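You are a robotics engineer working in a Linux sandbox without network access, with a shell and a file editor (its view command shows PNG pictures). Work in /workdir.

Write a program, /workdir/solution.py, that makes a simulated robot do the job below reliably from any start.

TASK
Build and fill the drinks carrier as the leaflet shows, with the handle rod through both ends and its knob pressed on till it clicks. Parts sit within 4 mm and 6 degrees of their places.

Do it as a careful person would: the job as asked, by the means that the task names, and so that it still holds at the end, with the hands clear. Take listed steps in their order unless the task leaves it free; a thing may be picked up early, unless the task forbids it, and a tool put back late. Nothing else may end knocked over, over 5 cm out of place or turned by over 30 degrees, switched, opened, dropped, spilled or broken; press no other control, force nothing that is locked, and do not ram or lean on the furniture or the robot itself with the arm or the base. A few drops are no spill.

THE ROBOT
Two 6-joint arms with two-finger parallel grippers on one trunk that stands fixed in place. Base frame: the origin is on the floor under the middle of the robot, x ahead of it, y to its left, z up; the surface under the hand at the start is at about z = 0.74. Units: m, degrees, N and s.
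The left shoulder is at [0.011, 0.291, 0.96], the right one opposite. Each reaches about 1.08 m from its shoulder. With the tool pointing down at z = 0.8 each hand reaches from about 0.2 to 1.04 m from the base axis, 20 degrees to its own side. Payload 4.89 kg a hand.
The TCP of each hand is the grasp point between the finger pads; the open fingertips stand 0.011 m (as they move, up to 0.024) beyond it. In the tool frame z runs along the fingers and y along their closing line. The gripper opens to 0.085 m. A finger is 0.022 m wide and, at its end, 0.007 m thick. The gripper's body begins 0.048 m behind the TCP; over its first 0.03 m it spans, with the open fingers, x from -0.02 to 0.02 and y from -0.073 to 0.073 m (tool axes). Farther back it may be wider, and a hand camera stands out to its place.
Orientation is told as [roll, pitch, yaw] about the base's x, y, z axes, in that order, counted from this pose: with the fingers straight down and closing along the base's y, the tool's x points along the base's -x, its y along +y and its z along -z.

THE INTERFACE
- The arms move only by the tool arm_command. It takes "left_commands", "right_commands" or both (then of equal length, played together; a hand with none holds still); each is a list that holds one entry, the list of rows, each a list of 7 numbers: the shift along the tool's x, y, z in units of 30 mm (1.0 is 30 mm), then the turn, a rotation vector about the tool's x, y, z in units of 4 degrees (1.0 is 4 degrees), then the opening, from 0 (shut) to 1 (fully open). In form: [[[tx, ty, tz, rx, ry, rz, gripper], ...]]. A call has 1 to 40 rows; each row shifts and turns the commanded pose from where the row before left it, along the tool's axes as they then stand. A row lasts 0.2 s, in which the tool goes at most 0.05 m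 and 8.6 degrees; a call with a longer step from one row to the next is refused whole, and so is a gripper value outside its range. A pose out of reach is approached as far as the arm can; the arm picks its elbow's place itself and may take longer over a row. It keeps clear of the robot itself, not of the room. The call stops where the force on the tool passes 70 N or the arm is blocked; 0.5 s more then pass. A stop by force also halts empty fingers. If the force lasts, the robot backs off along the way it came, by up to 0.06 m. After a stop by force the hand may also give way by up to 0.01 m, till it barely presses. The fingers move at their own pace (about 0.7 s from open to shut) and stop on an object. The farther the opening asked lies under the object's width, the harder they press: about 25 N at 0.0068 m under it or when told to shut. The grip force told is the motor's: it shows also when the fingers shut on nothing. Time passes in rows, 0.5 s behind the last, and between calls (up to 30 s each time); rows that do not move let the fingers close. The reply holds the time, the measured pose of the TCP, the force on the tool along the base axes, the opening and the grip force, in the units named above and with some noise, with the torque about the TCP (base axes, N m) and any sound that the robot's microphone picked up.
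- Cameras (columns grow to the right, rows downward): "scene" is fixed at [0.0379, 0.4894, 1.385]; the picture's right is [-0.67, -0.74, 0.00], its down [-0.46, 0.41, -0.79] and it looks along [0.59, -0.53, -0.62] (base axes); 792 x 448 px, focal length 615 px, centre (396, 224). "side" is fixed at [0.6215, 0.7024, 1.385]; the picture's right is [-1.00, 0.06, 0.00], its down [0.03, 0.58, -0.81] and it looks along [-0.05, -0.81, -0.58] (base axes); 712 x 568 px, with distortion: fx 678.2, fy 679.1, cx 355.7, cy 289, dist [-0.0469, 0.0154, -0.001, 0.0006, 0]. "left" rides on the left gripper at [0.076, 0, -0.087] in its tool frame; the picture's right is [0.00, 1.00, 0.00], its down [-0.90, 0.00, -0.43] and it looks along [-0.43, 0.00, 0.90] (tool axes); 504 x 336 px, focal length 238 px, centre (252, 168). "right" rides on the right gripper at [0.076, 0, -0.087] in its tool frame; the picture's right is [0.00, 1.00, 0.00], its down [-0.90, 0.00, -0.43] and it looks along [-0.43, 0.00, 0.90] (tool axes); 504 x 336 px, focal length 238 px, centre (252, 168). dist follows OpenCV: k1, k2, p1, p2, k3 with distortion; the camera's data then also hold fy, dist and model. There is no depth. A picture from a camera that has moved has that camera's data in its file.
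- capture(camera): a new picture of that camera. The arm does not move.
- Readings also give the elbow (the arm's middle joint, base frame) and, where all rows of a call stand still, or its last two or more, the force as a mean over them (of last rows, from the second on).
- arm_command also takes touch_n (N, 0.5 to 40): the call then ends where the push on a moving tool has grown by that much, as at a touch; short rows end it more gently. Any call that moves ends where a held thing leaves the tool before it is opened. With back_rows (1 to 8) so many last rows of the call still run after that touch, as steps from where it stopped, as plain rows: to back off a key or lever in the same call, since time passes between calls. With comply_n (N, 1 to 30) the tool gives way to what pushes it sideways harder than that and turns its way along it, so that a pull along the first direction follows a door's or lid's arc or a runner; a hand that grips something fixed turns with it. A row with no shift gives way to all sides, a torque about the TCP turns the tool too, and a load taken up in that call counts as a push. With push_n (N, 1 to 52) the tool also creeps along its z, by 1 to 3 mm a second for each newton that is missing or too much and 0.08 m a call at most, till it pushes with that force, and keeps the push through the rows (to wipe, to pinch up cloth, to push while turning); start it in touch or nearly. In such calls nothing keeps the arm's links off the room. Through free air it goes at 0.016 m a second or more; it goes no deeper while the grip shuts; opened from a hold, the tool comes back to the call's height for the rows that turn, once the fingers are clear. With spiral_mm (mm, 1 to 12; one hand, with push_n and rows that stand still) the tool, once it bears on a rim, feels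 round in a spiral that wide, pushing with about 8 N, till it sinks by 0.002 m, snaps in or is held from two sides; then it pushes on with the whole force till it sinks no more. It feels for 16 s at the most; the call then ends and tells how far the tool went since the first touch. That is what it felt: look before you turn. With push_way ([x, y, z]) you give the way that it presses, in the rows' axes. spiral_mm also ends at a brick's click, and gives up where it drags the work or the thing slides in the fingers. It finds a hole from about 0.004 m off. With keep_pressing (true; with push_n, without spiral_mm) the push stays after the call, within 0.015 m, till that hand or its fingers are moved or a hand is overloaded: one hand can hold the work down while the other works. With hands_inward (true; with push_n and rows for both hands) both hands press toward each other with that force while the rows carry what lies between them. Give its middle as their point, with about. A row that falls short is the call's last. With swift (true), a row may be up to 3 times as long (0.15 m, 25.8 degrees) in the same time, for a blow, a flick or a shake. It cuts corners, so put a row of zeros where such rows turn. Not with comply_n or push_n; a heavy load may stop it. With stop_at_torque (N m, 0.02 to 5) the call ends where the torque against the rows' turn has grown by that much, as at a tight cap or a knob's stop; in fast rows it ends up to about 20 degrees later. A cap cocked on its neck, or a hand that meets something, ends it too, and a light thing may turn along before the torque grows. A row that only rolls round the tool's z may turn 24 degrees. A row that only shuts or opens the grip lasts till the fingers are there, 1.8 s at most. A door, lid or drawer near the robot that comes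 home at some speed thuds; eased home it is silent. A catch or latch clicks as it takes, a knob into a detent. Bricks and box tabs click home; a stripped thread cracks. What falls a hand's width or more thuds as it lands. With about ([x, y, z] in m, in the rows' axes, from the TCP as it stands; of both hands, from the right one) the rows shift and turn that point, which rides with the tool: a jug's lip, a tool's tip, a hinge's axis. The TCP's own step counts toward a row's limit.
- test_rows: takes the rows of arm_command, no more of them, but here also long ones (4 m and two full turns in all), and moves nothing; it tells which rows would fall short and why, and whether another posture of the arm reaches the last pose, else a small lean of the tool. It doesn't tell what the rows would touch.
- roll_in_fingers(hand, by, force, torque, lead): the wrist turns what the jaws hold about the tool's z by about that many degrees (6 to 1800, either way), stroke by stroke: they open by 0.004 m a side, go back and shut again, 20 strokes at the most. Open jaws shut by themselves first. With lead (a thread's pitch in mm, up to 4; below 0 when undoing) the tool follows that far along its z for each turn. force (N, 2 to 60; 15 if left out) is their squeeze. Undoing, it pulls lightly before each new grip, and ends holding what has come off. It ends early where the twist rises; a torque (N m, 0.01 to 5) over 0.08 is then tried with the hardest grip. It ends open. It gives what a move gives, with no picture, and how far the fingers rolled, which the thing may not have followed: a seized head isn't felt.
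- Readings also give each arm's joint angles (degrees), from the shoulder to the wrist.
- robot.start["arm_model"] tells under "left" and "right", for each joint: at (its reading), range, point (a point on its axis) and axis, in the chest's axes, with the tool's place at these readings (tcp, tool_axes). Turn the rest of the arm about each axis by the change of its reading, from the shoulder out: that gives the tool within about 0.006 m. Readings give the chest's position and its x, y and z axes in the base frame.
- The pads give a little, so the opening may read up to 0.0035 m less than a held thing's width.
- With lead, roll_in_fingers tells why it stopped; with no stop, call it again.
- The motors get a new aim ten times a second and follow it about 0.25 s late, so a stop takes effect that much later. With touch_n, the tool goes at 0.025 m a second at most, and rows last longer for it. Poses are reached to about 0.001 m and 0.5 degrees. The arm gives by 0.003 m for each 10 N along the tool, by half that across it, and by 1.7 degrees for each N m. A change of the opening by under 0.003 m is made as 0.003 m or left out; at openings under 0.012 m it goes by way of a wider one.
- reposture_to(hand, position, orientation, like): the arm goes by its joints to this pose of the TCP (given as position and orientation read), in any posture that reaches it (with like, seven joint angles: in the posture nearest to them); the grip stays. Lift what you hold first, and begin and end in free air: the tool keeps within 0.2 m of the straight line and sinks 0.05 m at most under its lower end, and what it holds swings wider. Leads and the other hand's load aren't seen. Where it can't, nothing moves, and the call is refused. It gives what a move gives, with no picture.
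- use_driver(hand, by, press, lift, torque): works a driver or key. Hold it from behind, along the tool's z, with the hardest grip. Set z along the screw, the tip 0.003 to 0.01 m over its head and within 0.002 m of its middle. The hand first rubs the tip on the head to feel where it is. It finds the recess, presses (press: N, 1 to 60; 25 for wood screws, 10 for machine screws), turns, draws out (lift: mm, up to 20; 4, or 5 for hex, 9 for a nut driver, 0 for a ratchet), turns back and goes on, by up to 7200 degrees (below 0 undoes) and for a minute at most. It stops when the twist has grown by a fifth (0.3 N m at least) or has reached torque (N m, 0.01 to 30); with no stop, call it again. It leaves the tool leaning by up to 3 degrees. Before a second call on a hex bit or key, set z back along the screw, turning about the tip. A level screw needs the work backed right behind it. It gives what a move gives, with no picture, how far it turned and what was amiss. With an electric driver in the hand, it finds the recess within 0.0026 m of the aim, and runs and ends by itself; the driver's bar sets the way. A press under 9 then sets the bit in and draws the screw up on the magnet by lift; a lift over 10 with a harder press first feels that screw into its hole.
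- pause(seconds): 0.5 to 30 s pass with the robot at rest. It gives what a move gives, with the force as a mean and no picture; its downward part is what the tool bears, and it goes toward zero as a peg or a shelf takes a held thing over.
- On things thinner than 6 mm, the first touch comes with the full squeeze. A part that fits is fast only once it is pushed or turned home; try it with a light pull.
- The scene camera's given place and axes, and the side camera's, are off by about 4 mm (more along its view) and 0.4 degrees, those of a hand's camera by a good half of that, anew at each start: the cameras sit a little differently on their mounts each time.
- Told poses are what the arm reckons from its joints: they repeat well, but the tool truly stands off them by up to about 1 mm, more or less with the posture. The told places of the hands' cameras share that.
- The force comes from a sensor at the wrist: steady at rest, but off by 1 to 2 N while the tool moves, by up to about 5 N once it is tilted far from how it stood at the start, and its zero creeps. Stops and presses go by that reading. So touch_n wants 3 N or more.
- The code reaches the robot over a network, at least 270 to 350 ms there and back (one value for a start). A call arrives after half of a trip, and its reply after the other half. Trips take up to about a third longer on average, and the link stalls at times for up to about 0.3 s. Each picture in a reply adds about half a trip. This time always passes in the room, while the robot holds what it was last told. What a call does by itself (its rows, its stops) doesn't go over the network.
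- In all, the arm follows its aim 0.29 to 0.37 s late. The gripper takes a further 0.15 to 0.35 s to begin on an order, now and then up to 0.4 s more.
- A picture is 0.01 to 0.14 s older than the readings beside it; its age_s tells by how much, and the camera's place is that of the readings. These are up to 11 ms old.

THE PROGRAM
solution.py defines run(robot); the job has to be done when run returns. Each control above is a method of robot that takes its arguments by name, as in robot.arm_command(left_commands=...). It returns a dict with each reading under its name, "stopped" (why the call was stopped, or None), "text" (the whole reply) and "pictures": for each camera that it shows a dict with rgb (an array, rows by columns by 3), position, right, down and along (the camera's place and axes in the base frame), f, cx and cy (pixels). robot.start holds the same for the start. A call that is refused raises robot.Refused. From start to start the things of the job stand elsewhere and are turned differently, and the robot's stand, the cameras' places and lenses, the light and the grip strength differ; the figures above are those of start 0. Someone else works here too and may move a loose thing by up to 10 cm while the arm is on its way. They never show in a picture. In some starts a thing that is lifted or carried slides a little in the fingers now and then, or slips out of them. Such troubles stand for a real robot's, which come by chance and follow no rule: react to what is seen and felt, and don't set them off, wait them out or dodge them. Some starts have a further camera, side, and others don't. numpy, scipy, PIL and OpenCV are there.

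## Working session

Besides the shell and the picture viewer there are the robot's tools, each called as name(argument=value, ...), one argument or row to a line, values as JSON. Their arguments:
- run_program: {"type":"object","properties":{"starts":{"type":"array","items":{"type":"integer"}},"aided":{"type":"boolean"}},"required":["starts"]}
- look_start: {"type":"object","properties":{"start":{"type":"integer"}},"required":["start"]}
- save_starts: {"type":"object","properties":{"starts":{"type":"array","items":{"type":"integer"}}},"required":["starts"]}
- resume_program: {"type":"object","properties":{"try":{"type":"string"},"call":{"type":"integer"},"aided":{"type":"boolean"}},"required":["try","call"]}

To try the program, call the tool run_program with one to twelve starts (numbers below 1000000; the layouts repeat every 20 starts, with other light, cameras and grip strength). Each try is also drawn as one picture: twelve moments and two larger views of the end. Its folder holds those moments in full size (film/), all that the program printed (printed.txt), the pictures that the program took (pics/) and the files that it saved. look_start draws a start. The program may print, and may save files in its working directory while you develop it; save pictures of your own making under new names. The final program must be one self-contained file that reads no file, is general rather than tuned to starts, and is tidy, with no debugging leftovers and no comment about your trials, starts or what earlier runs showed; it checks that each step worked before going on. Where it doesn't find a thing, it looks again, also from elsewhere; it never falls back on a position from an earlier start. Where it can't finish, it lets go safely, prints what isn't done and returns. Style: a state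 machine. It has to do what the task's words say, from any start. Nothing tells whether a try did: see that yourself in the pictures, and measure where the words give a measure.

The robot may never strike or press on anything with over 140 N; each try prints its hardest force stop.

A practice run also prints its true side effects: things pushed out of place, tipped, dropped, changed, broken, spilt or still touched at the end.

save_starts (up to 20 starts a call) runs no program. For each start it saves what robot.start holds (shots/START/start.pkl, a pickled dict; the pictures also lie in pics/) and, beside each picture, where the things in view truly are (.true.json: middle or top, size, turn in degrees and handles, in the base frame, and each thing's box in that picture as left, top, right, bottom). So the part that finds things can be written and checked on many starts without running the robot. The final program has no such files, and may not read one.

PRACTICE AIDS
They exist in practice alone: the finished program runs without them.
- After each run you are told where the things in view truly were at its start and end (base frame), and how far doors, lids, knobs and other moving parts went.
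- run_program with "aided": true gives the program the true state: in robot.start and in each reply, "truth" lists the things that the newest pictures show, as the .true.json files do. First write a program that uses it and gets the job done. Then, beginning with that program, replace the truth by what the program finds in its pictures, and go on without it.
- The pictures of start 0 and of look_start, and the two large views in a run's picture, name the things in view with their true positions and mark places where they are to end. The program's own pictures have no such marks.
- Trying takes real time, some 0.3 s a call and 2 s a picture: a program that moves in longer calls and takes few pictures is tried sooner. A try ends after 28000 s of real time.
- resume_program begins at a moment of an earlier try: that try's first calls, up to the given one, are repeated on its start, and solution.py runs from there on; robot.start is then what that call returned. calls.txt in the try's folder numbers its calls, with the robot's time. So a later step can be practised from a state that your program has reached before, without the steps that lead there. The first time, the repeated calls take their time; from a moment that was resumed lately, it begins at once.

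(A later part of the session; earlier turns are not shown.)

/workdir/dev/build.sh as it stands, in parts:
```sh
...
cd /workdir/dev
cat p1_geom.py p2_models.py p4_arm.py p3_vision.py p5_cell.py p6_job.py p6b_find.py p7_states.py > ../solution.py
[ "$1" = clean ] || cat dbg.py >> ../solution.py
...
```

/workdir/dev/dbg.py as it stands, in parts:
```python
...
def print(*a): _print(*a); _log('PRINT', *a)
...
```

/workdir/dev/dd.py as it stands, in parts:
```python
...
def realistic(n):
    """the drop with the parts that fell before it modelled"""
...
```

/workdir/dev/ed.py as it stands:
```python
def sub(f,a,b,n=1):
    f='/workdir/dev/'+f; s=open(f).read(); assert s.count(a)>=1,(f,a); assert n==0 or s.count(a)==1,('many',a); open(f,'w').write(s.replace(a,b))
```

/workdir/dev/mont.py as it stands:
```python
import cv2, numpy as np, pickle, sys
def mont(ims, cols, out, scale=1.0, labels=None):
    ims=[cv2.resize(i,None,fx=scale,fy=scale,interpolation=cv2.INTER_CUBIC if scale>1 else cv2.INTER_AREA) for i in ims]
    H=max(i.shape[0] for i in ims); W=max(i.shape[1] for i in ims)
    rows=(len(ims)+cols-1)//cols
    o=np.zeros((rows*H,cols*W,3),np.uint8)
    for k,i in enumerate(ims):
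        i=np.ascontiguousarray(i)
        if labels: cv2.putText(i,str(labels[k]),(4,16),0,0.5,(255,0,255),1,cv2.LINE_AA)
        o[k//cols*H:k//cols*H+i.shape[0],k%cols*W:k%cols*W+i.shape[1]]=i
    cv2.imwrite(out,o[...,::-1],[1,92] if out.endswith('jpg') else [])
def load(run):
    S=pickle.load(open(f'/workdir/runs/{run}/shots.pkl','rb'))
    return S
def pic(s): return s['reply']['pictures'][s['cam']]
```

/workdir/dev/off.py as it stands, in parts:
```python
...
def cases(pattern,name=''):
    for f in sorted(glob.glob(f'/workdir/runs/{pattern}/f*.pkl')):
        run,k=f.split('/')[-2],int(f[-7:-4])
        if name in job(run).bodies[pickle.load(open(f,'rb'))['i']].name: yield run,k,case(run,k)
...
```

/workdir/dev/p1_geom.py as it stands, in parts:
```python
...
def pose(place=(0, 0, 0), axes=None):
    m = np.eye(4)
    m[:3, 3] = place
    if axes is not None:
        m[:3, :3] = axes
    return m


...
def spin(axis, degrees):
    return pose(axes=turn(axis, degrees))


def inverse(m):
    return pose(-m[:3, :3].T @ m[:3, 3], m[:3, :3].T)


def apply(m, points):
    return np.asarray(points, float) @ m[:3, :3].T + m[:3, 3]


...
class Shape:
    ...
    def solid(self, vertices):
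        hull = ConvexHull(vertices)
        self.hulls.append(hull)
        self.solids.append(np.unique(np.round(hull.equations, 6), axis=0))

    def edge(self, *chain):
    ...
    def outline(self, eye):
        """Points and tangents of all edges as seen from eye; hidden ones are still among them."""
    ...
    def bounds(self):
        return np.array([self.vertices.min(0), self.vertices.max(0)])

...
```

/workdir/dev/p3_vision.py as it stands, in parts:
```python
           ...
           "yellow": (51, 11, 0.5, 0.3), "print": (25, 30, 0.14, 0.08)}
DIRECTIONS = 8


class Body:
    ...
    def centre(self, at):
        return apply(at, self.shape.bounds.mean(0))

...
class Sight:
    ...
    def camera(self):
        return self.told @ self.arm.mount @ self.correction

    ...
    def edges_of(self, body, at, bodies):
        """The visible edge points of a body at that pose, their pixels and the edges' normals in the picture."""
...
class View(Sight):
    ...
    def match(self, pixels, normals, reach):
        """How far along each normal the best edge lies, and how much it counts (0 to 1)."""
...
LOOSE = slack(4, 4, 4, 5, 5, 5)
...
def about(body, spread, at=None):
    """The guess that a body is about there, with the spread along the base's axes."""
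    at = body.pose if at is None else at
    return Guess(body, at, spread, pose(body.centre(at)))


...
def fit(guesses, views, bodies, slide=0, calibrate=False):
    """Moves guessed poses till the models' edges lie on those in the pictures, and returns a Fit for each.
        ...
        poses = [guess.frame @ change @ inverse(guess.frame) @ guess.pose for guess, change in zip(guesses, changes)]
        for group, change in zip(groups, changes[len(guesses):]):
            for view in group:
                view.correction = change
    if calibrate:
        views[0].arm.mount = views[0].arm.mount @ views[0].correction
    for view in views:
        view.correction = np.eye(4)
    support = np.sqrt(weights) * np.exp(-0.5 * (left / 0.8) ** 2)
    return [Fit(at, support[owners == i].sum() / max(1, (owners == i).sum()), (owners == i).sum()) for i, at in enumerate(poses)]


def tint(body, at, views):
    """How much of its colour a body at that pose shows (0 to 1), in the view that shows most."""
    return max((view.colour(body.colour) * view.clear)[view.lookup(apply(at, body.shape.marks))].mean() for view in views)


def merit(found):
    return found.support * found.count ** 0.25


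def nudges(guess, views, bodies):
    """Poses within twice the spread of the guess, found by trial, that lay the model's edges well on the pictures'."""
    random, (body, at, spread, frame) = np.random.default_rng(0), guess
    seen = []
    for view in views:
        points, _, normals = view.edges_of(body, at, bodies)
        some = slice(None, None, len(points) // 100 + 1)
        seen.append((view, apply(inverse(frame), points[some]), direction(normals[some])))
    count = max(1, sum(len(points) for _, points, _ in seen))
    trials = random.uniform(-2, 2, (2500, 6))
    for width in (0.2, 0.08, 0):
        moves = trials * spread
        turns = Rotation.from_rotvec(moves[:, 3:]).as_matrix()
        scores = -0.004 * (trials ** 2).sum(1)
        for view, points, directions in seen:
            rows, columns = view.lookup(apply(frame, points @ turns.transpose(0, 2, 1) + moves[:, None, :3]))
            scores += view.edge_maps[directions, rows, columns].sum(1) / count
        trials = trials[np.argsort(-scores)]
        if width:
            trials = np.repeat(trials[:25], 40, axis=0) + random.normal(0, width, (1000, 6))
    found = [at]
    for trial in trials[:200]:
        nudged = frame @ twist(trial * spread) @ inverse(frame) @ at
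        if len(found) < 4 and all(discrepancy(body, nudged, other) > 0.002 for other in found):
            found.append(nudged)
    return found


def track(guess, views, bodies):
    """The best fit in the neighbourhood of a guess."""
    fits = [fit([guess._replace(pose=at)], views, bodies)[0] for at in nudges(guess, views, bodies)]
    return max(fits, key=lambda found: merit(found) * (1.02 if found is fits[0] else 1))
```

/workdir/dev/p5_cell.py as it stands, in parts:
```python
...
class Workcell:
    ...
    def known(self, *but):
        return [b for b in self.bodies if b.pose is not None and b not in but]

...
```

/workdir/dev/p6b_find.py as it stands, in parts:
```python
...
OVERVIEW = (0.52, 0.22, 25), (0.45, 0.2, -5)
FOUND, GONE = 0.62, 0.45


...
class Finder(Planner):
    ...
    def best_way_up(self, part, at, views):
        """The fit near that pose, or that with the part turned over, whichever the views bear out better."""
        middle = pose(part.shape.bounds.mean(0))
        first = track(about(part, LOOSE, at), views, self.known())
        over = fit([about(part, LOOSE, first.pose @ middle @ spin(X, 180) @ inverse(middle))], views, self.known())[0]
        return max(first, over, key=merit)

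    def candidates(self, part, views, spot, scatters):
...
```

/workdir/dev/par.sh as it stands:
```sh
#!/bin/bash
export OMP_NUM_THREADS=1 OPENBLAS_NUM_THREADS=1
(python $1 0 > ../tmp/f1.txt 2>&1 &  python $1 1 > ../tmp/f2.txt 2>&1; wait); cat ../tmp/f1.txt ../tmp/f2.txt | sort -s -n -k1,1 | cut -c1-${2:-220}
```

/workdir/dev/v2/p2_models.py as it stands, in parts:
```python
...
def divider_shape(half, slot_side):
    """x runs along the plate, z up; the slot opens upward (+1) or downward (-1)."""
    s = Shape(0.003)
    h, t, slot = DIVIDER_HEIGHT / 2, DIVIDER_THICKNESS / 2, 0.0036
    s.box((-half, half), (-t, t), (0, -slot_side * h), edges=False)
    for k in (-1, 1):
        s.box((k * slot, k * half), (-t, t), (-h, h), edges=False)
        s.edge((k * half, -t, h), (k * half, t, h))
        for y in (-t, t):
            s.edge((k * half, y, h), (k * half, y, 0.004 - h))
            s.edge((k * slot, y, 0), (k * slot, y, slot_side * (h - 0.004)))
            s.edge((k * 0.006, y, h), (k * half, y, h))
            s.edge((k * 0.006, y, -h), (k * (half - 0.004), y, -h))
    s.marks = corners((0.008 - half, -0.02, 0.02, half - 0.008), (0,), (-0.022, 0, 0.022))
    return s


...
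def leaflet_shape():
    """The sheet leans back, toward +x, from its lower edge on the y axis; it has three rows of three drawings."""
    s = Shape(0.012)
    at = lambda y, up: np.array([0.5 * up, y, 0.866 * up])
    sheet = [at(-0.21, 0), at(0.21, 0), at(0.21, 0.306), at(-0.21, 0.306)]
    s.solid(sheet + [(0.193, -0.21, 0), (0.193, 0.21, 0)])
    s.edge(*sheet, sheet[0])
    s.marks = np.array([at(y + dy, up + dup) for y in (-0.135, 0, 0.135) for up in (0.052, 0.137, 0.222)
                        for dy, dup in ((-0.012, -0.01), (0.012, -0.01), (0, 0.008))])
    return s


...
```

View /workdir/tmp/a.jpg

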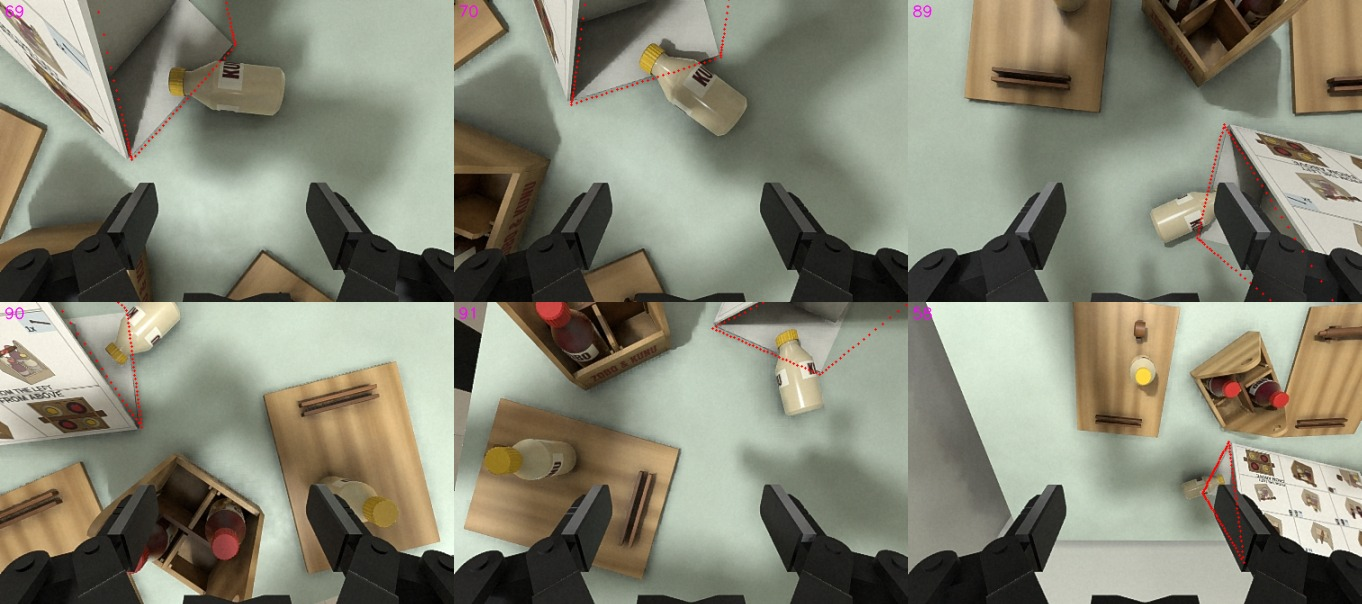

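```bash
cd /workdir/dev; python - <<'EOF'
from ed import sub
sub('p2_models.py','''    s.solid(sheet + [(0.193, -0.21, 0), (0.193, 0.21, 0)])
''','''    s.solid(sheet + [corner + 0.007 * X for corner in sheet])
    s.solid([corner * [1, 0.65, 1] for corner in sheet] + [(0.193, -0.137, 0), (0.193, 0.137, 0)])
''')
sub('p2_models.py','''"""The sheet leans back, toward +x, from its lower edge on the y axis; it has three rows of three drawings."""''','''"""A sheet with nine drawings leans back on a prop, toward +x, from its lower edge on the y axis."""''')
EOF
cd ../runs; for d in 017_start101 017_start104 017_start110; do echo == $d; grep -h "PRINT\|SEEK\|cand\|HAND_OVER\|DRAG\|PUT_DOWN\|JAM\|plan \|no cand" $d/log.txt | cut -c1-150 | awk '/INJECTED|slipped/{p=1} /plan/{if(p>0&&p<3){print;p++}; next} {print}' ; done
```

```text
== 017_start101
[45 110s] PRINT INJECTED short divider 2
[46 114s] PRINT carry: the short divider slipped out of the fingers
[56 132s] SEEK short divider  cpu 34
[65 156s]   cand#3 short divider v[2, 3, 4, 5, 6, 7, 8] 0.77/1034 moved [-0.  0. -0.] [0. 0. 0.] err [ 1.2 -0.5  0. ] tilt 0.0/0
[71 185s]   cand#4 short divider v[9, 10, 6, 7, 8] 0.78/761 moved [0. 0. 0.] [0. 0. 0.] err [ 0.3 -0.9 -0.3] tilt 0.3/0
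[71 185s]   cand#5 short divider v[9, 10, 6, 7, 8] 0.56/402 moved [ 0. -0.  0.] [0. 0. 0.] err [ 13.5   4.3 -38.6] tilt 97.1/0
[71 185s]   plan right grasp [ 0.  0. 20.] [ 0.1  0.3 -0.  92.6] room 14.4
[77 207s]   plan right grasp [ 0.  0. 20.] [-0.2  0.3  0.  92.8] room 14.3
[137 337s] PRINT INJECTED long divider 0
[138 340s] PRINT carry: the long divider slipped out of the fingers
[148 359s] SEEK long divider  cpu 87
[157 383s]   cand#21 long divider v[28, 29, 30, 31, 32, 33, 34] 0.80/921 moved [0. 0. 0.] [0. 0. 0.] err [ 0.  -0.2 -1.8] tilt 0.3/0
[163 412s]   cand#22 long divider v[35, 36, 32, 33, 34] 0.83/710 moved [-0. -0.  0.] [0. 0. 0.] err [-0.2  0.1 -0.5] tilt 0.4/0
[163 412s]   plan left grasp [36. -0. 35.] [ 19.9  -0.5   0.  -90.3] room 26.4
[169 435s]   plan left grasp [36. -0. 35.] [ 20.   -0.4   0.  -90.3] room 25.9
[235 574s] PRINT INJECTED zobo bottle 2
[236 578s] PRINT carry: the zobo bottle slipped out of the fingers
[245 594s] SEEK zobo bottle  cpu 137
[255 621s]   cand#37 zobo bottle v[54, 55, 56, 57, 58, 59, 60] 0.68/839 moved [0. 0. 0.] [0. 0. 0.] err [-0.1 -1.2  1. ] tilt 91.1/90
[261 647s]   cand#38 zobo bottle v[61, 62, 58, 59, 60] 0.72/702 moved [-0.  0.  0.] [0. 0. 0.] err [ 0.2 -1.  -0.2] tilt 90.4/90
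[267 676s] DRAG zobo bottle  cpu 172
[267 676s]   plan left grasp [-10.4   6.   50. ] [-29.9  -1.8   0.    3.4] room 1.3
[281 716s] SEEK zobo bottle  cpu 181
[290 742s]   cand#41 zobo bottle v[65, 66, 67, 68, 69, 70, 71] 0.73/835 moved [0. 0. 0.] [0. 0. 0.] err [ 0.4 -0.2 -1.7] tilt 90.0/90
[296 770s]   cand#42 zobo bottle v[72, 73, 69, 70, 71] 0.73/710 moved [0. 0. 0.] [0. 0. 0.] err [ 0.  -0.3 -0.8] tilt 89.4/90
[296 770s]   plan left grasp [-10.4   6.   50. ] [-29.9  -1.9   0.    2.6] room 1.5
[311 816s] HAND_OVER zobo bottle  cpu 219
[416 1035s] PRINT INJECTED kunu bottle 14
[417 1041s] PRINT carry: the kunu bottle slipped out of the fingers
[426 1056s] SEEK kunu bottle  cpu 249
[435 1082s]   cand#69 kunu bottle v[105, 106, 107, 108, 109, 110, 111] 0.75/1012 moved [ 0. -0.  0.] [0. 0. 0.] err [ 1.1 -0.1  0.1] tilt 98.8/99
[441 1106s]   cand#70 kunu bottle v[112, 113, 109, 110, 111] 0.75/739 moved [-0.  0. -0.] [0. 0. 0.] err [ 0.9 -0.2  1. ] tilt 98.9/99
[447 1127s] DRAG kunu bottle  cpu 279
[447 1127s]   plan right grasp [-10.4   6.   50. ] [  7.3 -30.3   0.  -59.4] room 3.2
[461 1170s] SEEK kunu bottle  cpu 288
[470 1195s]   cand#72 kunu bottle v[116, 117, 118, 119, 120, 121, 122] 0.75/1020 moved [-0. -0.  0.] [0. 0. 0.] err [ 1.2 -0.7  0.3] tilt 90.7/90
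[476 1223s]   cand#73 kunu bottle v[123, 124, 120, 121, 122] 0.80/735 moved [-0.  0.  0.] [0. 0. 0.] err [ 0.9 -0.9  1.4] tilt 90.4/90
[482 1245s]   plan right grasp [-10.4   6.   50. ] [ 13.4 -26.8   0.  -63.7] room 0.0
[491 1268s] HAND_OVER kunu bottle  cpu 323
[616 1553s] PRINT INJECTED handle rod 1
[617 1557s] PRINT carry: the handle rod slipped out of the fingers
[627 1576s] SEEK handle rod  cpu 376
[636 1597s]   cand#108 handle rod v[162, 163, 164, 165, 166, 167, 168] 0.70/1058 moved [ 0.  0. -0.] [0. 0. 0.] err [ 0.3 -0.3 -0. ] tilt 90.0/90
[642 1628s]   cand#109 handle rod v[169, 170, 166, 167, 168] 0.82/874 moved [ 0. -0. -0.] [0. 0. 0.] err [ 0.1 -0.4 -0.3] tilt 90.0/90
[642 1628s]   plan left grasp [-12.5   0.  -14. ] [  0.    0.   -0.  -89.8] room 12.3
[648 1660s]   plan left grasp [-12.5   0.  -14. ] [  0.1   0.   -0.  -89.8] room 12.3
[721 1824s] PRINT INJECTED end knob 4
[722 1828s] PRINT grasp: the end knob slipped out of the fingers
[732 1849s] SEEK end knob  cpu 459
[741 1872s]   cand#126 end knob v[192, 193, 194, 195, 196, 197, 198] 0.73/682 moved [0. 0. 0.] [0. 0. 0.] err [ 0.1 -0.9 -1.3] tilt 0.3/180
[747 1893s]   cand#127 end knob v[199, 200, 196, 197, 198] 0.78/492 moved [0. 0. 0.] [0. 0. 0.] err [ 0.1 -0.5  0.3] tilt 0.7/180
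[747 1893s]   plan right grasp [0. 0. 7.] [ -0.7  -0.2   0.  -74.6] room 7.2
[753 1912s]   plan right grasp [0. 0. 7.] [ 0.3 -0.   0.  75.5] room 6.2
[762 1935s] HAND_OVER end knob  cpu 485
[820 2066s] PRINT The carrier is built and filled.
== 017_start104
[44 108s] PRINT INJECTED short divider 4
[45 112s] PRINT grasp: the short divider slipped out of the fingers
[55 130s] SEEK short divider  cpu 33
[64 154s]   cand#2 short divider v[2, 3, 4, 5, 6, 7, 8] 0.75/995 moved [-0.  0.  0.] [0. 0. 0.] err [-0.6  0.  -2. ] tilt 0.2/0
[64 154s]   cand#3 short divider v[2, 3, 4, 5, 6, 7, 8] 0.51/379 moved [-0. -0. -0.] [0. 0. 0.] err [ 13.5 222.5  30.9] tilt 115.5/0
[70 181s]   cand#4 short divider v[9, 10, 6, 7, 8] 0.79/635 moved [0. 0. 0.] [0. 0. 0.] err [ 0.  -0.2 -0. ] tilt 179.8/0
[76 207s] DRAG short divider  cpu 70
[76 207s]   plan right grasp [64.  0.  0.] [ 49.9   2.4  -0.  -86.4] room 5.9
[90 248s] SEEK short divider  cpu 77
[99 272s]   cand#6 short divider v[13, 14, 15, 16, 17, 18, 19] 0.75/877 moved [ 0. -0.  0.] [0. 0. 0.] err [-1.1 -0.8 -1.2] tilt 179.7/0
[105 301s]   cand#7 short divider v[20, 21, 17, 18, 19] 0.78/736 moved [0. 0. 0.] [0. 0. 0.] err [-0.6 -0.5 -0. ] tilt 0.1/0
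[105 301s]   plan right grasp [ 0.  0. 20.] [ 0.   0.1 -0.  93.3] room 8.2
[168 443s] PRINT INJECTED long divider 0
[169 447s] PRINT carry: the long divider slipped out of the fingers
[180 471s] SEEK long divider  cpu 124
[189 495s]   cand#23 long divider v[38, 39, 40, 41, 42, 43, 44] 0.75/766 moved [-0.  0. -0.] [0. 0. 0.] err [-1.   0.4 -1.8] tilt 0.5/0
[195 523s]   cand#24 long divider v[45, 46, 42, 43, 44] 0.80/728 moved [-0.  0.  0.] [0. 0. 0.] err [-0.8  0.3  0. ] tilt 0.6/0
[195 523s]   plan left grasp [-36.   0.  35.] [ 19.9  -1.    0.  -91.2] room 17.9
[201 542s]   plan left grasp [-36.   0.  35.] [ 20.   -0.7   0.  -91.2] room 18.6
[291 741s] PRINT INJECTED zobo bottle 4
[292 745s] PRINT grasp: the zobo bottle slipped out of the fingers
[302 765s]   plan left grasp [  0.   0. 123.] [ 0.  -0.   0.   1.6] room 60.0
[305 774s]   plan left grasp [  0.   0. 123.] [ 0.  -0.   0.   1.6] room 60.0
[457 1121s] PRINT INJECTED handle rod 4
[458 1125s] PRINT grasp: the handle rod slipped out of the fingers
[468 1144s] SEEK handle rod  cpu 237
[478 1169s]   cand#85 handle rod v[111, 112, 113, 114, 115, 116, 117] 0.73/995 moved [ 0.  0. -0.] [0. 0. 0.] err [-0.4  0.  -0.2] tilt 89.7/90
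[484 1200s]   cand#86 handle rod v[118, 119, 115, 116, 117] 0.84/870 moved [0. 0. 0.] [0. 0. 0.] err [-0.2 -0.3  0. ] tilt 90.1/90
[484 1200s]   plan left grasp [-12.5   0.  -14. ] [  0.1  -0.    0.  -90.7] room 12.8
[490 1232s]   plan left grasp [-12.5   0.  -14. ] [  0.1  -0.    0.  -90.7] room 12.8
[599 1492s] PRINT The carrier is built and filled.
== 017_start110
[46 114s] PRINT INJECTED short divider 11
[47 120s] PRINT carry: the short divider slipped out of the fingers
[56 136s] SEEK short divider  cpu 33
[65 160s]   cand#3 short divider v[2, 3, 4, 5, 6, 7, 8] 0.85/1049 moved [0. 0. 0.] [0. 0. 0.] err [ 0.1  0.4 -1.1] tilt 75.8/75
[71 186s]   cand#4 short divider v[9, 10, 6, 7, 8] 0.87/895 moved [ 0.  0. -0.] [0. 0. 0.] err [-0.1  0.6 -0.5] tilt 74.3/75
[71 186s]   plan right grasp [-50.  -19.1   0. ] [  11.5  -22.4    0.  -113.4] room 8.1
[77 206s]   plan right grasp [-50.  -19.1   0. ] [  11.6  -22.5    0.  -113.6] room 8.6
[86 229s] HAND_OVER short divider  cpu 63
[143 362s] PRINT INJECTED long divider 6
[144 367s] PRINT grasp: the long divider slipped out of the fingers
[154 387s] SEEK long divider  cpu 78
[163 412s]   cand#21 long divider v[28, 29, 30, 31, 32, 33, 34] 0.74/975 moved [0. 0. 0.] [0. 0. 0.] err [ 0.6  0.9 -2.7] tilt 0.4/0
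[169 438s]   cand#22 long divider v[35, 36, 32, 33, 34] 0.79/734 moved [0. 0. 0.] [0. 0. 0.] err [ 0.4  1.8 -0.7] tilt 0.4/0
[169 438s]   plan left grasp [-36.   0.  35.] [ 20.    0.5  -0.  -87.3] room 27.1
[175 457s]   plan left grasp [-36.   0.  35.] [ 20.    0.3  -0.  -87.3] room 26.7
[312 768s] PRINT INJECTED kunu bottle 0
[313 771s] PRINT carry: the kunu bottle slipped out of the fingers
[324 793s]   plan right grasp [  0.   0. 123.] [ 0.  -0.   0.  -0.1] room 55.8
[327 804s]   plan right grasp [  0.   0. 123.] [ 0.  -0.   0.  -0.1] room 56.3
[380 915s] PRINT INJECTED kunu bottle 3
[381 919s] PRINT grasp: the kunu bottle slipped out of the fingers
[392 940s]   plan right grasp [  0.   0. 123.] [ 0.  -0.   0.  -0.2] room 60.0
[395 949s]   plan right grasp [  0.   0. 123.] [ 0.  -0.   0.  -0.2] room 60.0
[457 1105s] PRINT INJECTED handle rod 3
[458 1110s] PRINT carry: the handle rod slipped out of the fingers
[468 1128s] SEEK handle rod  cpu 206
[477 1152s]   cand#90 handle rod v[113, 114, 115, 116, 117, 118, 119] 0.67/1124 moved [0. 0. 0.] [0. 0. 0.] err [0.5 1.1 0.8] tilt 89.6/90
[483 1188s]   cand#91 handle rod v[120, 121, 117, 118, 119] 0.77/859 moved [0. 0. 0.] [0. 0. 0.] err [ 0.3  1.2 -0.3] tilt 89.8/90
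[483 1188s]   plan left grasp [-12.5   0.  -14. ] [ -0.2  -0.    0.  -86.8] room 11.9
[489 1222s]   plan left grasp [-12.5   0.  -14. ] [ -0.1  -0.    0.  -86.8] room 12.2
[608 1519s] PRINT The carrier is built and filled.
```

```bash
cd /workdir/dev; python off.py 017_start104 4 5
```

```text
(no output)
```

View /workdir/tmp/a.jpg

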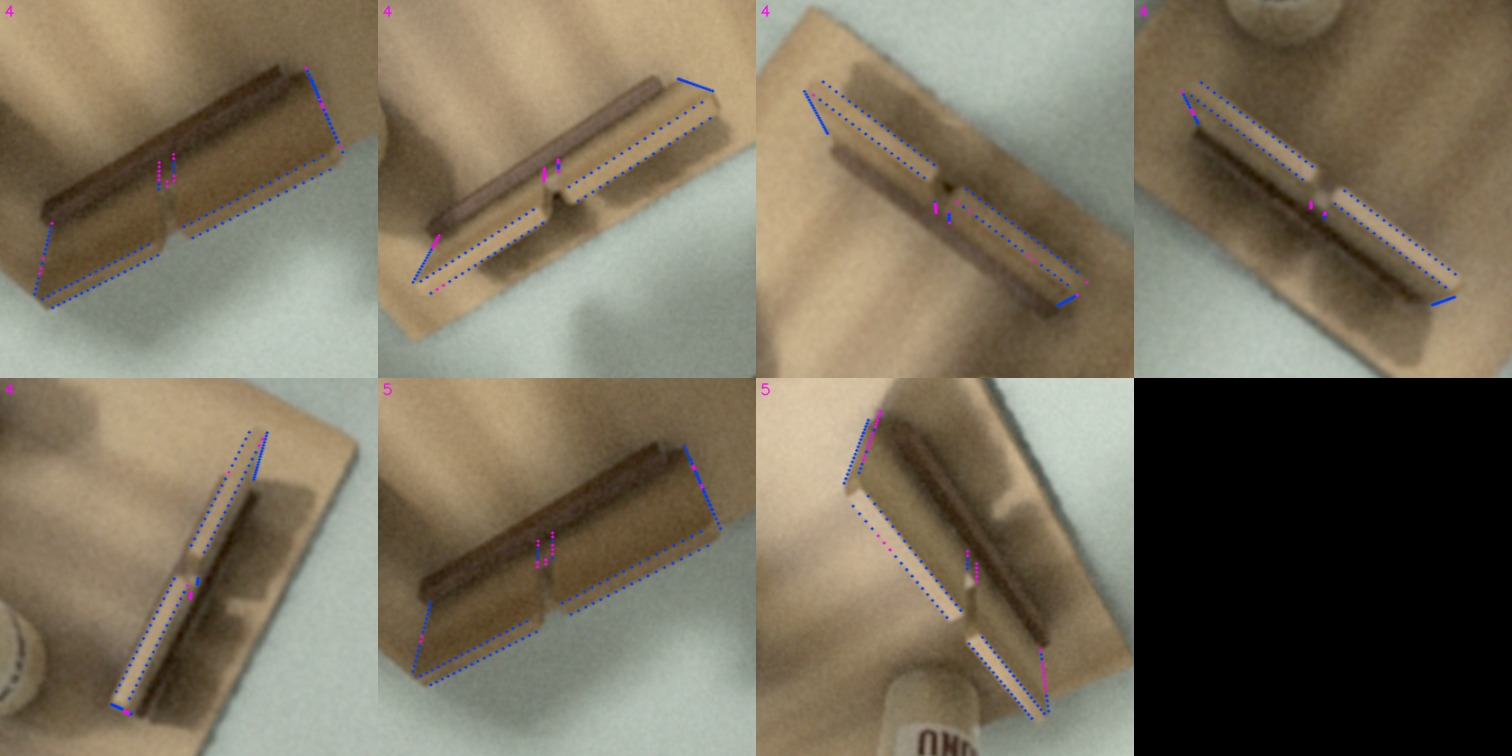

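```bash
cd /workdir/dev; cat > t_flip.py <<'EOF'
from off import *
def borne_out(body, at, rival, views, bodies):
    total = 0
    for view in views:
        points, pixels, normals = view.edges_of(body, at, bodies)
        shared = apply(rival, body.shape.outline(apply(inverse(rival), view.camera[:3, 3]))[0])
        own = np.linalg.norm(points[:, None] - shared, axis=2).min(1) > body.shape.spacing
        if own.any():
            offsets, weights = view.match(pixels[own], normals[own], 1.5)
            total += (np.sqrt(weights) * np.exp(-0.5 * (offsets / 0.8) ** 2) - 0.45).sum()
    return total
out=[]
for pat in ('016*','017*')[int(sys.argv[1]):][:1]:
  for name in ('divider','knob'):
    for run,k,d in cases(pat,name):
        b,at,V,O=d['body'],d['found'],d['V'],d['others']
        if d['truth'] is None or np.linalg.norm(b.centre(at)-d['truth']['centre'])>.004: continue
        m=pose(b.shape.bounds.mean(0)); f=fit([about(b,LOOSE,at)],V,O)[0]; o=fit([about(b,LOOSE,f.pose@m@spin(X,180)@inverse(m))],V,O)[0]
        a,c=borne_out(b,f.pose,o.pose,V,O),borne_out(b,o.pose,f.pose,V,O)
        out.append((a-c,f'{run[4:]} {k} {b.name[:5]} n{len(V)} z{at[2,3]:.2f} merit {merit(f)-merit(o):.2f} new {a:.0f} {c:.0f}'))
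print(len(out),'old wrong',sum('merit -' in o[1] for o in out))
for o in sorted(out)[:22]: print(o[1])
EOF
./par.sh t_flip.py
```

```text
start103 28 long  n2 z0.78 merit -0.10 new 4 14
start109 19 long  n2 z0.78 merit -0.21 new 6 16
start100 15 long  n2 z0.78 merit -0.31 new 9 15
start100 81 end k n1 z0.77 merit -0.12 new -3 2
start106 17 long  n2 z0.78 merit -0.03 new 10 12
start106 3 short n2 z0.97 merit 0.11 new -2 -2
start106 7 short n2 z0.83 merit 0.03 new 3 2
start109 7 short n2 z0.83 merit 0.06 new 1 0
start103 14 short n2 z0.83 merit -0.02 new 3 2
start106 5 short n2 z0.84 merit 0.01 new 3 1
start100 5 short n3 z0.83 merit -0.00 new 1 -1
start103 92 end k n1 z0.77 merit 0.20 new 16 14
start100 3 short n2 z0.96 merit 0.01 new -2 -4
start103 20 long  n2 z0.78 merit 0.18 new 1 -2
start109 3 short n2 z0.96 merit 0.09 new -0 -3
start103 12 short n2 z0.83 merit 0.06 new 2 -1
start103 16 short n2 z0.83 merit 0.00 new 3 -1
start109 87 end k n1 z0.77 merit 0.30 new 3 -1
start109 88 end k n1 z0.77 merit 0.31 new 3 -1
start109 86 end k n1 z0.77 merit 0.31 new 3 -1
start109 9 short n2 z0.78 merit -0.01 new 11 6
start109 5 short n3 z0.83 merit 0.11 new 1 -4
start104 6 short n7 z0.78 merit -0.07 new -1 21
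start104 5 short n2 z0.78 merit -0.12 new -6 5
start104 4 short n5 z0.78 merit 0.01 new -10 -1
start104 32 long  n2 z0.78 merit -0.03 new 5 11
start101 34 long  n2 z0.78 merit -0.06 new 6 10
start110 32 long  n2 z0.78 merit -0.07 new 7 10
start110 12 short n2 z0.83 merit -0.11 new -0 2
start104 21 long  n2 z0.78 merit 0.02 new 8 9
start101 15 short n2 z0.83 merit 0.01 new 3 4
start107 21 long  n2 z0.78 merit -0.08 new 6 7
start110 14 short n2 z0.83 merit -0.04 new 2 1
start104 11 short n2 z0.96 merit 0.05 new 3 1
start104 15 short n2 z0.83 merit 0.10 new -1 -2
start104 17 short n2 z0.83 merit 0.08 new 1 -1
start110 10 short n2 z0.96 merit 0.10 new 0 -2
start104 13 short n3 z0.83 merit 0.08 new 2 -1
start107 9 short n3 z0.83 merit -0.01 new 5 1
start101 13 short n3 z0.83 merit 0.12 new 5 -0
start107 7 short n2 z0.96 merit 0.13 new 2 -4
start101 6 short n2 z0.78 merit 0.00 new 2 -4
start104 19 short n2 z0.78 merit 0.03 new 13 6
start101 124 end k n1 z0.77 merit 0.26 new 17 9
74 old wrong 8
101 old wrong 10
```

```bash
cd /workdir/dev; python - <<'EOF'
from ed import sub
sub('p2_models.py','''            s.edge((k * 0.006, y, h), (k * half, y, h))
            s.edge((k * 0.006, y, -h), (k * (half - 0.004), y, -h))
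''','''            s.edge((k * 0.006 * (slot_side > 0), y, h), (k * half, y, h))
            s.edge((k * 0.006 * (slot_side < 0), y, -h), (k * (half - 0.004), y, -h))
''')
sub('t_flip.py','''        if own.any():
''','''        own = np.flatnonzero(own); own = own[np.unique(np.round(pixels[own] / 2), axis=0, return_index=True)[1]]
        if len(own):
''')
sub('t_flip.py','''        m=pose(''','''        if np.linalg.norm((b.centre(at)-d['B'][1].pose[:3,3])[:2])<.02 and not (b.name[0]=='s' and at[2,3]<.79): continue
        m=pose(''')
sub('t_flip.py','[:22]','[:14]')
EOF
./par.sh t_flip.py
```

```text
start100 81 end k n1 z0.77 merit -0.12 new -2 -1
start109 9 short n2 z0.78 merit -0.03 new 8 7
start106 86 end k n1 z0.77 merit 0.18 new 10 9
start103 92 end k n1 z0.77 merit 0.20 new 14 12
start103 20 long  n2 z0.78 merit 0.22 new 4 1
start109 86 end k n1 z0.77 merit 0.31 new 1 -2
start109 88 end k n1 z0.77 merit 0.31 new 1 -2
start109 87 end k n1 z0.77 merit 0.30 new 1 -2
start100 84 end k n1 z0.77 merit 0.37 new 3 -0
start100 85 end k n1 z0.77 merit 0.37 new 3 -1
start109 93 end k n2 z0.89 merit 0.56 new 25 21
start106 1 short n2 z0.78 merit 0.06 new 5 0
start100 86 end k n2 z0.77 merit 0.10 new 7 2
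start106 11 long  n2 z0.78 merit 0.29 new 11 5
start104 6 short n7 z0.78 merit -0.08 new -2 10
start104 5 short n2 z0.78 merit -0.12 new -5 6
start104 4 short n5 z0.78 merit -0.03 new -6 -4
start104 99 end k n1 z0.77 merit 0.30 new 9 9
start101 124 end k n1 z0.77 merit 0.26 new 9 9
start110 106 end k n1 z0.77 merit 0.52 new 13 10
start110 1 short n2 z0.78 merit 0.14 new 8 5
start107 0 short n1 z0.78 merit 0.12 new 2 -2
start104 21 long  n2 z0.78 merit 0.11 new 11 7
start104 19 short n2 z0.78 merit -0.02 new 9 5
start101 6 short n2 z0.78 merit 0.06 new -0 -5
start104 0 short n1 z0.78 merit 0.20 new 4 -2
start107 15 long  n2 z0.78 merit 0.28 new 9 2
start101 3 short n7 z0.78 merit -0.07 new 15 9
47 old wrong 2
73 old wrong 5
```

```bash
cd /workdir/dev; cat dd.py t_drop.py
```

```text
from off import *
def drop(run,k):
    j=job(run); d=pickle.load(open(f'/workdir/runs/{run}/drops.pkl','rb'))[k]
    for b,p in zip(j.bodies,d['poses']): b.pose=p
    d['body']=j.bodies[d['i']]; d['V']=[mkview(j,v) for v in d['views']]; d['j']=j
    return d
def drops(pattern='014*'):
    for f in sorted(glob.glob(f'/workdir/runs/{pattern}/drops.pkl')):
        run=f.split('/')[-2]
        for k in range(len(pickle.load(open(f,'rb')))): yield run,k
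if __name__=='__main__':
    ims=[];L=[]
    for run,k in (('014_start7',1),('014_start7',2),('014_start8',0),('014_start16',6),('014_start1',4),('014_start8',6)):
        d=drop(run,k); v=d['V'][4]; ims.append((255*(v.rgb/255.)**.75).astype(np.uint8)); L.append(d['body'].name)
    mont(ims,3,'/workdir/tmp/a.jpg',1,L)
ALL=list(drops())
def realistic(n):
    """the drop with the parts that fell before it modelled"""
    run,k=ALL[n]; D=pickle.load(open(f'/workdir/runs/{run}/drops.pkl','rb')); d=drop(run,k); j=d['j']
    for m in range(n-k,n):
        C=pickle.load(open(f'/workdir/tmp/good{m}.pkl','rb')) if os.path.exists(f'/workdir/tmp/good{m}.pkl') else None
        if C is not None and j.bodies[D[m-n+k]['i']].pose is None: j.bodies[D[m-n+k]['i']].pose=C
    b=d['body']; b.pose=None; b.last=pose(d['at'][:3,3]); b.searches=1; b.places=[shifted(d['home'],-.04*Z)]
    return d
from dd import *
A=list(drops()); part=int(sys.argv[1]); only=[int(x) for x in sys.argv[2:]]
for n,(run,k) in enumerate(A):
    if (only and n not in only) or (not only and n%2!=part): continue
    d=realistic(n); j=d['j']; b=d['body']; t0=time.process_time()
    C=j.candidates(b,d['V'],b.middle,(0.02,0.06,0.15)); C=(C and j.candidates(b,d['V'][-3:],b.centre(C[0].pose),(0.004,0.012))[:1])+C
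    ts=[t for t in d['truth'] if t['name'].endswith(b.name)]
    txt=''
    for f in C[:2]:
        c=apply(f.pose,b.shape.bounds.mean(0)); t=min(ts,key=lambda t:np.linalg.norm(c-t['centre'])) if ts else dict(centre=[0,0,0],tilt=0)
        txt+=f" | {f.support:.2f}/{f.count} m{merit(f):.2f} t{tint(b,f.pose,d['V']):.1f} e{1000*np.linalg.norm(c-t['centre']):.0f} tilt {np.degrees(np.arccos(min(1,f.pose[2,2]))):.0f}/{t['tilt']:.0f}"
    print(n,run[9:],k,b.name[:6],len(d['V']),txt or [t['centre'] for t in ts],f'{time.process_time()-t0:.0f}s',flush=True)
    pickle.dump([f.pose for f in C],open(f'/workdir/tmp/cand{n}.pkl','wb'))
```

```bash
cd /workdir/dev; python - <<'EOF'
from ed import sub
sub('p3_vision.py','''def nudges(guess, views, bodies):''','''def distinction(body, at, rival, views, bodies):
    """How well the pictures bear out those edges of a body at one pose that it would not have at a rival pose."""
    total = 0
    for view in views:
        points, pixels, normals = view.edges_of(body, at, bodies)
        shared = apply(rival, body.shape.outline(apply(inverse(rival), view.camera[:3, 3]))[0])
        own = np.linalg.norm(points[:, None] - shared, axis=2).min(1) > body.shape.spacing
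        if own.any():
            total += (agreement(*view.match(pixels[own], normals[own], 1.5)) - GONE).sum()
    return total


def nudges(guess, views, bodies):''')
sub('p3_vision.py','''    support = np.sqrt(weights) * np.exp(-0.5 * (left / 0.8) ** 2)
''','''    support = agreement(left, weights)
''')
sub('p3_vision.py','''def tint(body''','''def agreement(offsets, weights):
    return np.sqrt(weights) * np.exp(-0.5 * (offsets / 0.8) ** 2)


def tint(body''')
sub('p3_vision.py','''DIRECTIONS = 8
''','''DIRECTIONS = 8
FOUND, GONE = 0.62, 0.45
''')
sub('p6b_find.py','''FOUND, GONE = 0.62, 0.45
''','')
sub('p6b_find.py','''        return max(first, over, key=merit)
''','''        first_score, over_score = (distinction(part, a.pose, b.pose, views, self.known())
                                   + 8 * max(rest[2] @ a.pose[2, :3] for rest in part.rests) for a, b in ((first, over), (over, first)))
        return first if first_score > over_score or over.support < 0.8 * first.support else over
''')
EOF
cat > t_flip2.py <<'EOF'
from dd import *
for n in range(int(sys.argv[1]),34,2):
    if not os.path.exists(f'/workdir/tmp/good{n}.pkl'): continue
    d=realistic(n); j=d['j']; b=d['body']; at=pickle.load(open(f'/workdir/tmp/good{n}.pkl','rb')); O=j.known(); txt=''
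    for V in (d['V'],d['V'][-3:]):
        m=pose(b.shape.bounds.mean(0)); f=track(about(b,LOOSE,at),V,O); o=fit([about(b,LOOSE,f.pose@m@spin(X,180)@inverse(m))],V,O)[0]
        txt+=f' | sup {f.support:.2f} {o.support:.2f} dm {merit(f)-merit(o):.2f} new {distinction(b,f.pose,o.pose,V,O):.0f} {distinction(b,o.pose,f.pose,V,O):.0f}'
    if 'bottle' not in b.name or n<9: print(n,b.name[:5],f'tilt {np.degrees(np.arccos(min(1,at[2,2]))):.0f}',txt)
EOF
./par.sh t_flip2.py; sed -i 's/own = np.flatnonzero(own); own = .*/own = np.flatnonzero(own)/' t_flip.py; ./par.sh t_flip.py | grep -v "end k n1"
```

```text
0 zobo  tilt 1  | sup 0.74 0.45 dm 1.64 new 227 -15 | sup 0.74 0.48 dm 1.27 new 103 -4
1 zobo  tilt 1  | sup 0.76 0.43 dm 1.72 new 129 -41 | sup 0.75 0.37 dm 1.58 new 60 -21
2 kunu  tilt 91  | sup 0.69 0.35 dm 1.83 new 175 -111 | sup 0.67 0.34 dm 1.55 new 89 -57
3 kunu  tilt 0  | sup 0.84 0.51 dm 1.95 new 264 -7 | sup 0.81 0.54 dm 1.34 new 102 -4
4 handl tilt 92  | sup 0.76 0.56 dm 1.17 new 130 -65 | sup 0.81 0.62 dm 0.93 new 64 -27
5 end k tilt 2  | sup 0.79 0.83 dm 0.19 new 37 0 | sup 0.83 0.89 dm 0.13 new 20 0
6 zobo  tilt 0  | sup 0.80 0.47 dm 1.86 new 239 -18 | sup 0.83 0.48 dm 1.63 new 135 -3
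7 zobo  tilt 0  | sup 0.85 0.48 dm 1.91 new 226 -12 | sup 0.86 0.46 dm 1.86 new 144 -6
8 kunu  tilt 91  | sup 0.80 0.36 dm 2.48 new 268 -165 | sup 0.77 0.34 dm 2.02 new 108 -80
9 handl tilt 98  | sup 0.90 0.65 dm 1.29 new 119 -73 | sup 0.94 0.67 dm 1.17 new 70 -36
10 end k tilt 89  | sup 0.78 0.74 dm 0.23 new 147 122 | sup 0.79 0.71 dm 0.28 new 54 38
11 short tilt 1  | sup 0.70 0.73 dm -0.11 new 8 6 | sup 0.66 0.69 dm -0.06 new -3 7
12 long  tilt 90  | sup 0.87 0.76 dm 0.67 new 89 -48 | sup 0.87 0.75 dm 0.55 new 35 -28
17 handl tilt 92  | sup 0.64 0.55 dm 0.56 new 20 -61 | sup 0.67 0.58 dm 0.41 new 7 -34
18 end k tilt 1  | sup 0.75 0.74 dm 0.40 new 60 0 | sup 0.72 0.71 dm 0.38 new 30 0
19 short tilt 89  | sup 0.89 0.80 dm 0.50 new 63 -20 | sup 0.88 0.78 dm 0.48 new 35 -21
20 long  tilt 42  | sup 0.70 0.59 dm 0.66 new 55 -39 | sup 0.75 0.65 dm 0.50 new 25 -22
25 handl tilt 90  | sup 0.67 0.45 dm 1.21 new 123 -99 | sup 0.74 0.51 dm 1.07 new 110 -10
27 short tilt 0  | sup 0.80 0.78 dm 0.14 new 36 1 | sup 0.79 0.79 dm 0.05 new 12 -0
28 long  tilt 90  | sup 0.86 0.77 dm 0.50 new 77 -31 | sup 0.88 0.77 dm 0.47 new 37 -25
33 end k tilt 93  | sup 0.74 0.66 dm 0.32 new 45 20 | sup 0.72 0.63 dm 0.19 new 35 23
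start109 9 short n2 z0.78 merit -0.03 new 12 10
start103 20 long  n2 z0.78 merit 0.22 new 4 -2
start100 86 end k n2 z0.77 merit 0.10 new 10 4
start106 9 short n2 z0.78 merit 0.05 new 11 4
start100 88 end k n3 z0.89 merit 0.45 new 13 6
start106 0 short n1 z0.78 merit 0.15 new 22 14
start104 6 short n7 z0.78 merit -0.08 new -3 21
start104 5 short n2 z0.78 merit -0.12 new -5 5
start104 4 short n5 z0.78 merit -0.03 new -10 -1
start104 21 long  n2 z0.78 merit 0.11 new 11 9
start104 19 short n2 z0.78 merit -0.02 new 14 9
start101 6 short n2 z0.78 merit 0.06 new 2 -7
start104 102 end k n2 z0.89 merit 0.30 new 10 1
start110 8 short n2 z1.04 merit 0.35 new 13 4
start107 0 short n1 z0.78 merit 0.12 new 6 -4
start104 104 end k n2 z0.89 merit 0.44 new 14 3
start101 17 short n2 z0.78 merit 0.18 new 14 3
start110 107 end k n2 z0.77 merit 0.49 new 29 18
47 old wrong 2
73 old wrong 5
```

```bash
cd /workdir/dev; sed -i 's/+ 8 \* max(rest\[2\]/+ 20 * max(rest[2]/' p6b_find.py; cat leaf.py | head -30; ls ../tmp | grep -i leaf; ls ../shots/0 ../shots/0/pics
```

```text
import sys; sys.path.insert(0,'dev')
exec(open('dev/p1_geom.py').read()+open('dev/p2_models.py').read())
from mont import *
def told(p): return pose(p['position'],Rotation.from_matrix(np.stack([p['right'],p['down'],p['along']],1)).as_matrix())
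ims=[]
for s,i in ((2,2),(2,0),(5,2),(15,2),(9,2),(18,2)):
    S=load(f'00{5 if s<10 else 6}_start{s}')
    t=[t for x in S for t in x['reply']['truth'] if t['name']=='carrier leaflet'][0]
    T=upright(*t['centre'][:2],.74,t['yaw']+90)@pose((-.0965,0,0))
    d=unit(np.array([.135,0,.265]))
    v,u=np.mgrid[.34:-.04:-.001,.25:-.25:-.001]
    P=apply(T,u.reshape(-1,1)*Y+v.reshape(-1,1)*d)
    p=pic(S[i]); q=apply(inverse(told(p)),P); m=(q[:,:2]/q[:,2:]*238+[251.5,167.5]).reshape(*u.shape,2).astype(np.float32)
    im=cv2.remap(p['rgb'],m,None,cv2.INTER_CUBIC)
    cv2.rectangle(im,(40,340-297),(460,340),(255,0,0)); ims.append(im)
print(t)
mont(ims,3,'tmp/a.jpg')
leaf0.png
../shots/0:
pics
start.pkl

../shots/0/pics:
000_left.json
000_left.png
000_left.true.json
000_right.json
000_right.png
000_right.true.json
000_scene.json
000_scene.png
000_scene.true.json
000_side.json
000_side.png
000_side.true.json
```

```bash
cd /workdir; python - <<'EOF'
import cv2, numpy as np, json
ims=[]
for s in (0,3,5,8,11,14,16,19):
    im=cv2.imread(f'shots/{s}/pics/000_scene.png'); T=json.load(open(f'shots/{s}/pics/000_scene.true.json'))
    T=T if isinstance(T,list) else T.get('things',list(T.values())[0])
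    t=[t for t in T if 'leaflet' in t['name']]
    if not t: continue
    l,tp,r,b=[int(x) for x in t[0]['box']]
    ims.append(cv2.resize(im[max(tp,0):b,max(l,0):r],(380,380),interpolation=cv2.INTER_CUBIC))
while len(ims)<8: ims.append(ims[0]*0)
cv2.imwrite('tmp/a.jpg',np.vstack([np.hstack(ims[:4]),np.hstack(ims[4:8])]),[1,88])
EOF
```

```text
(no output)
```

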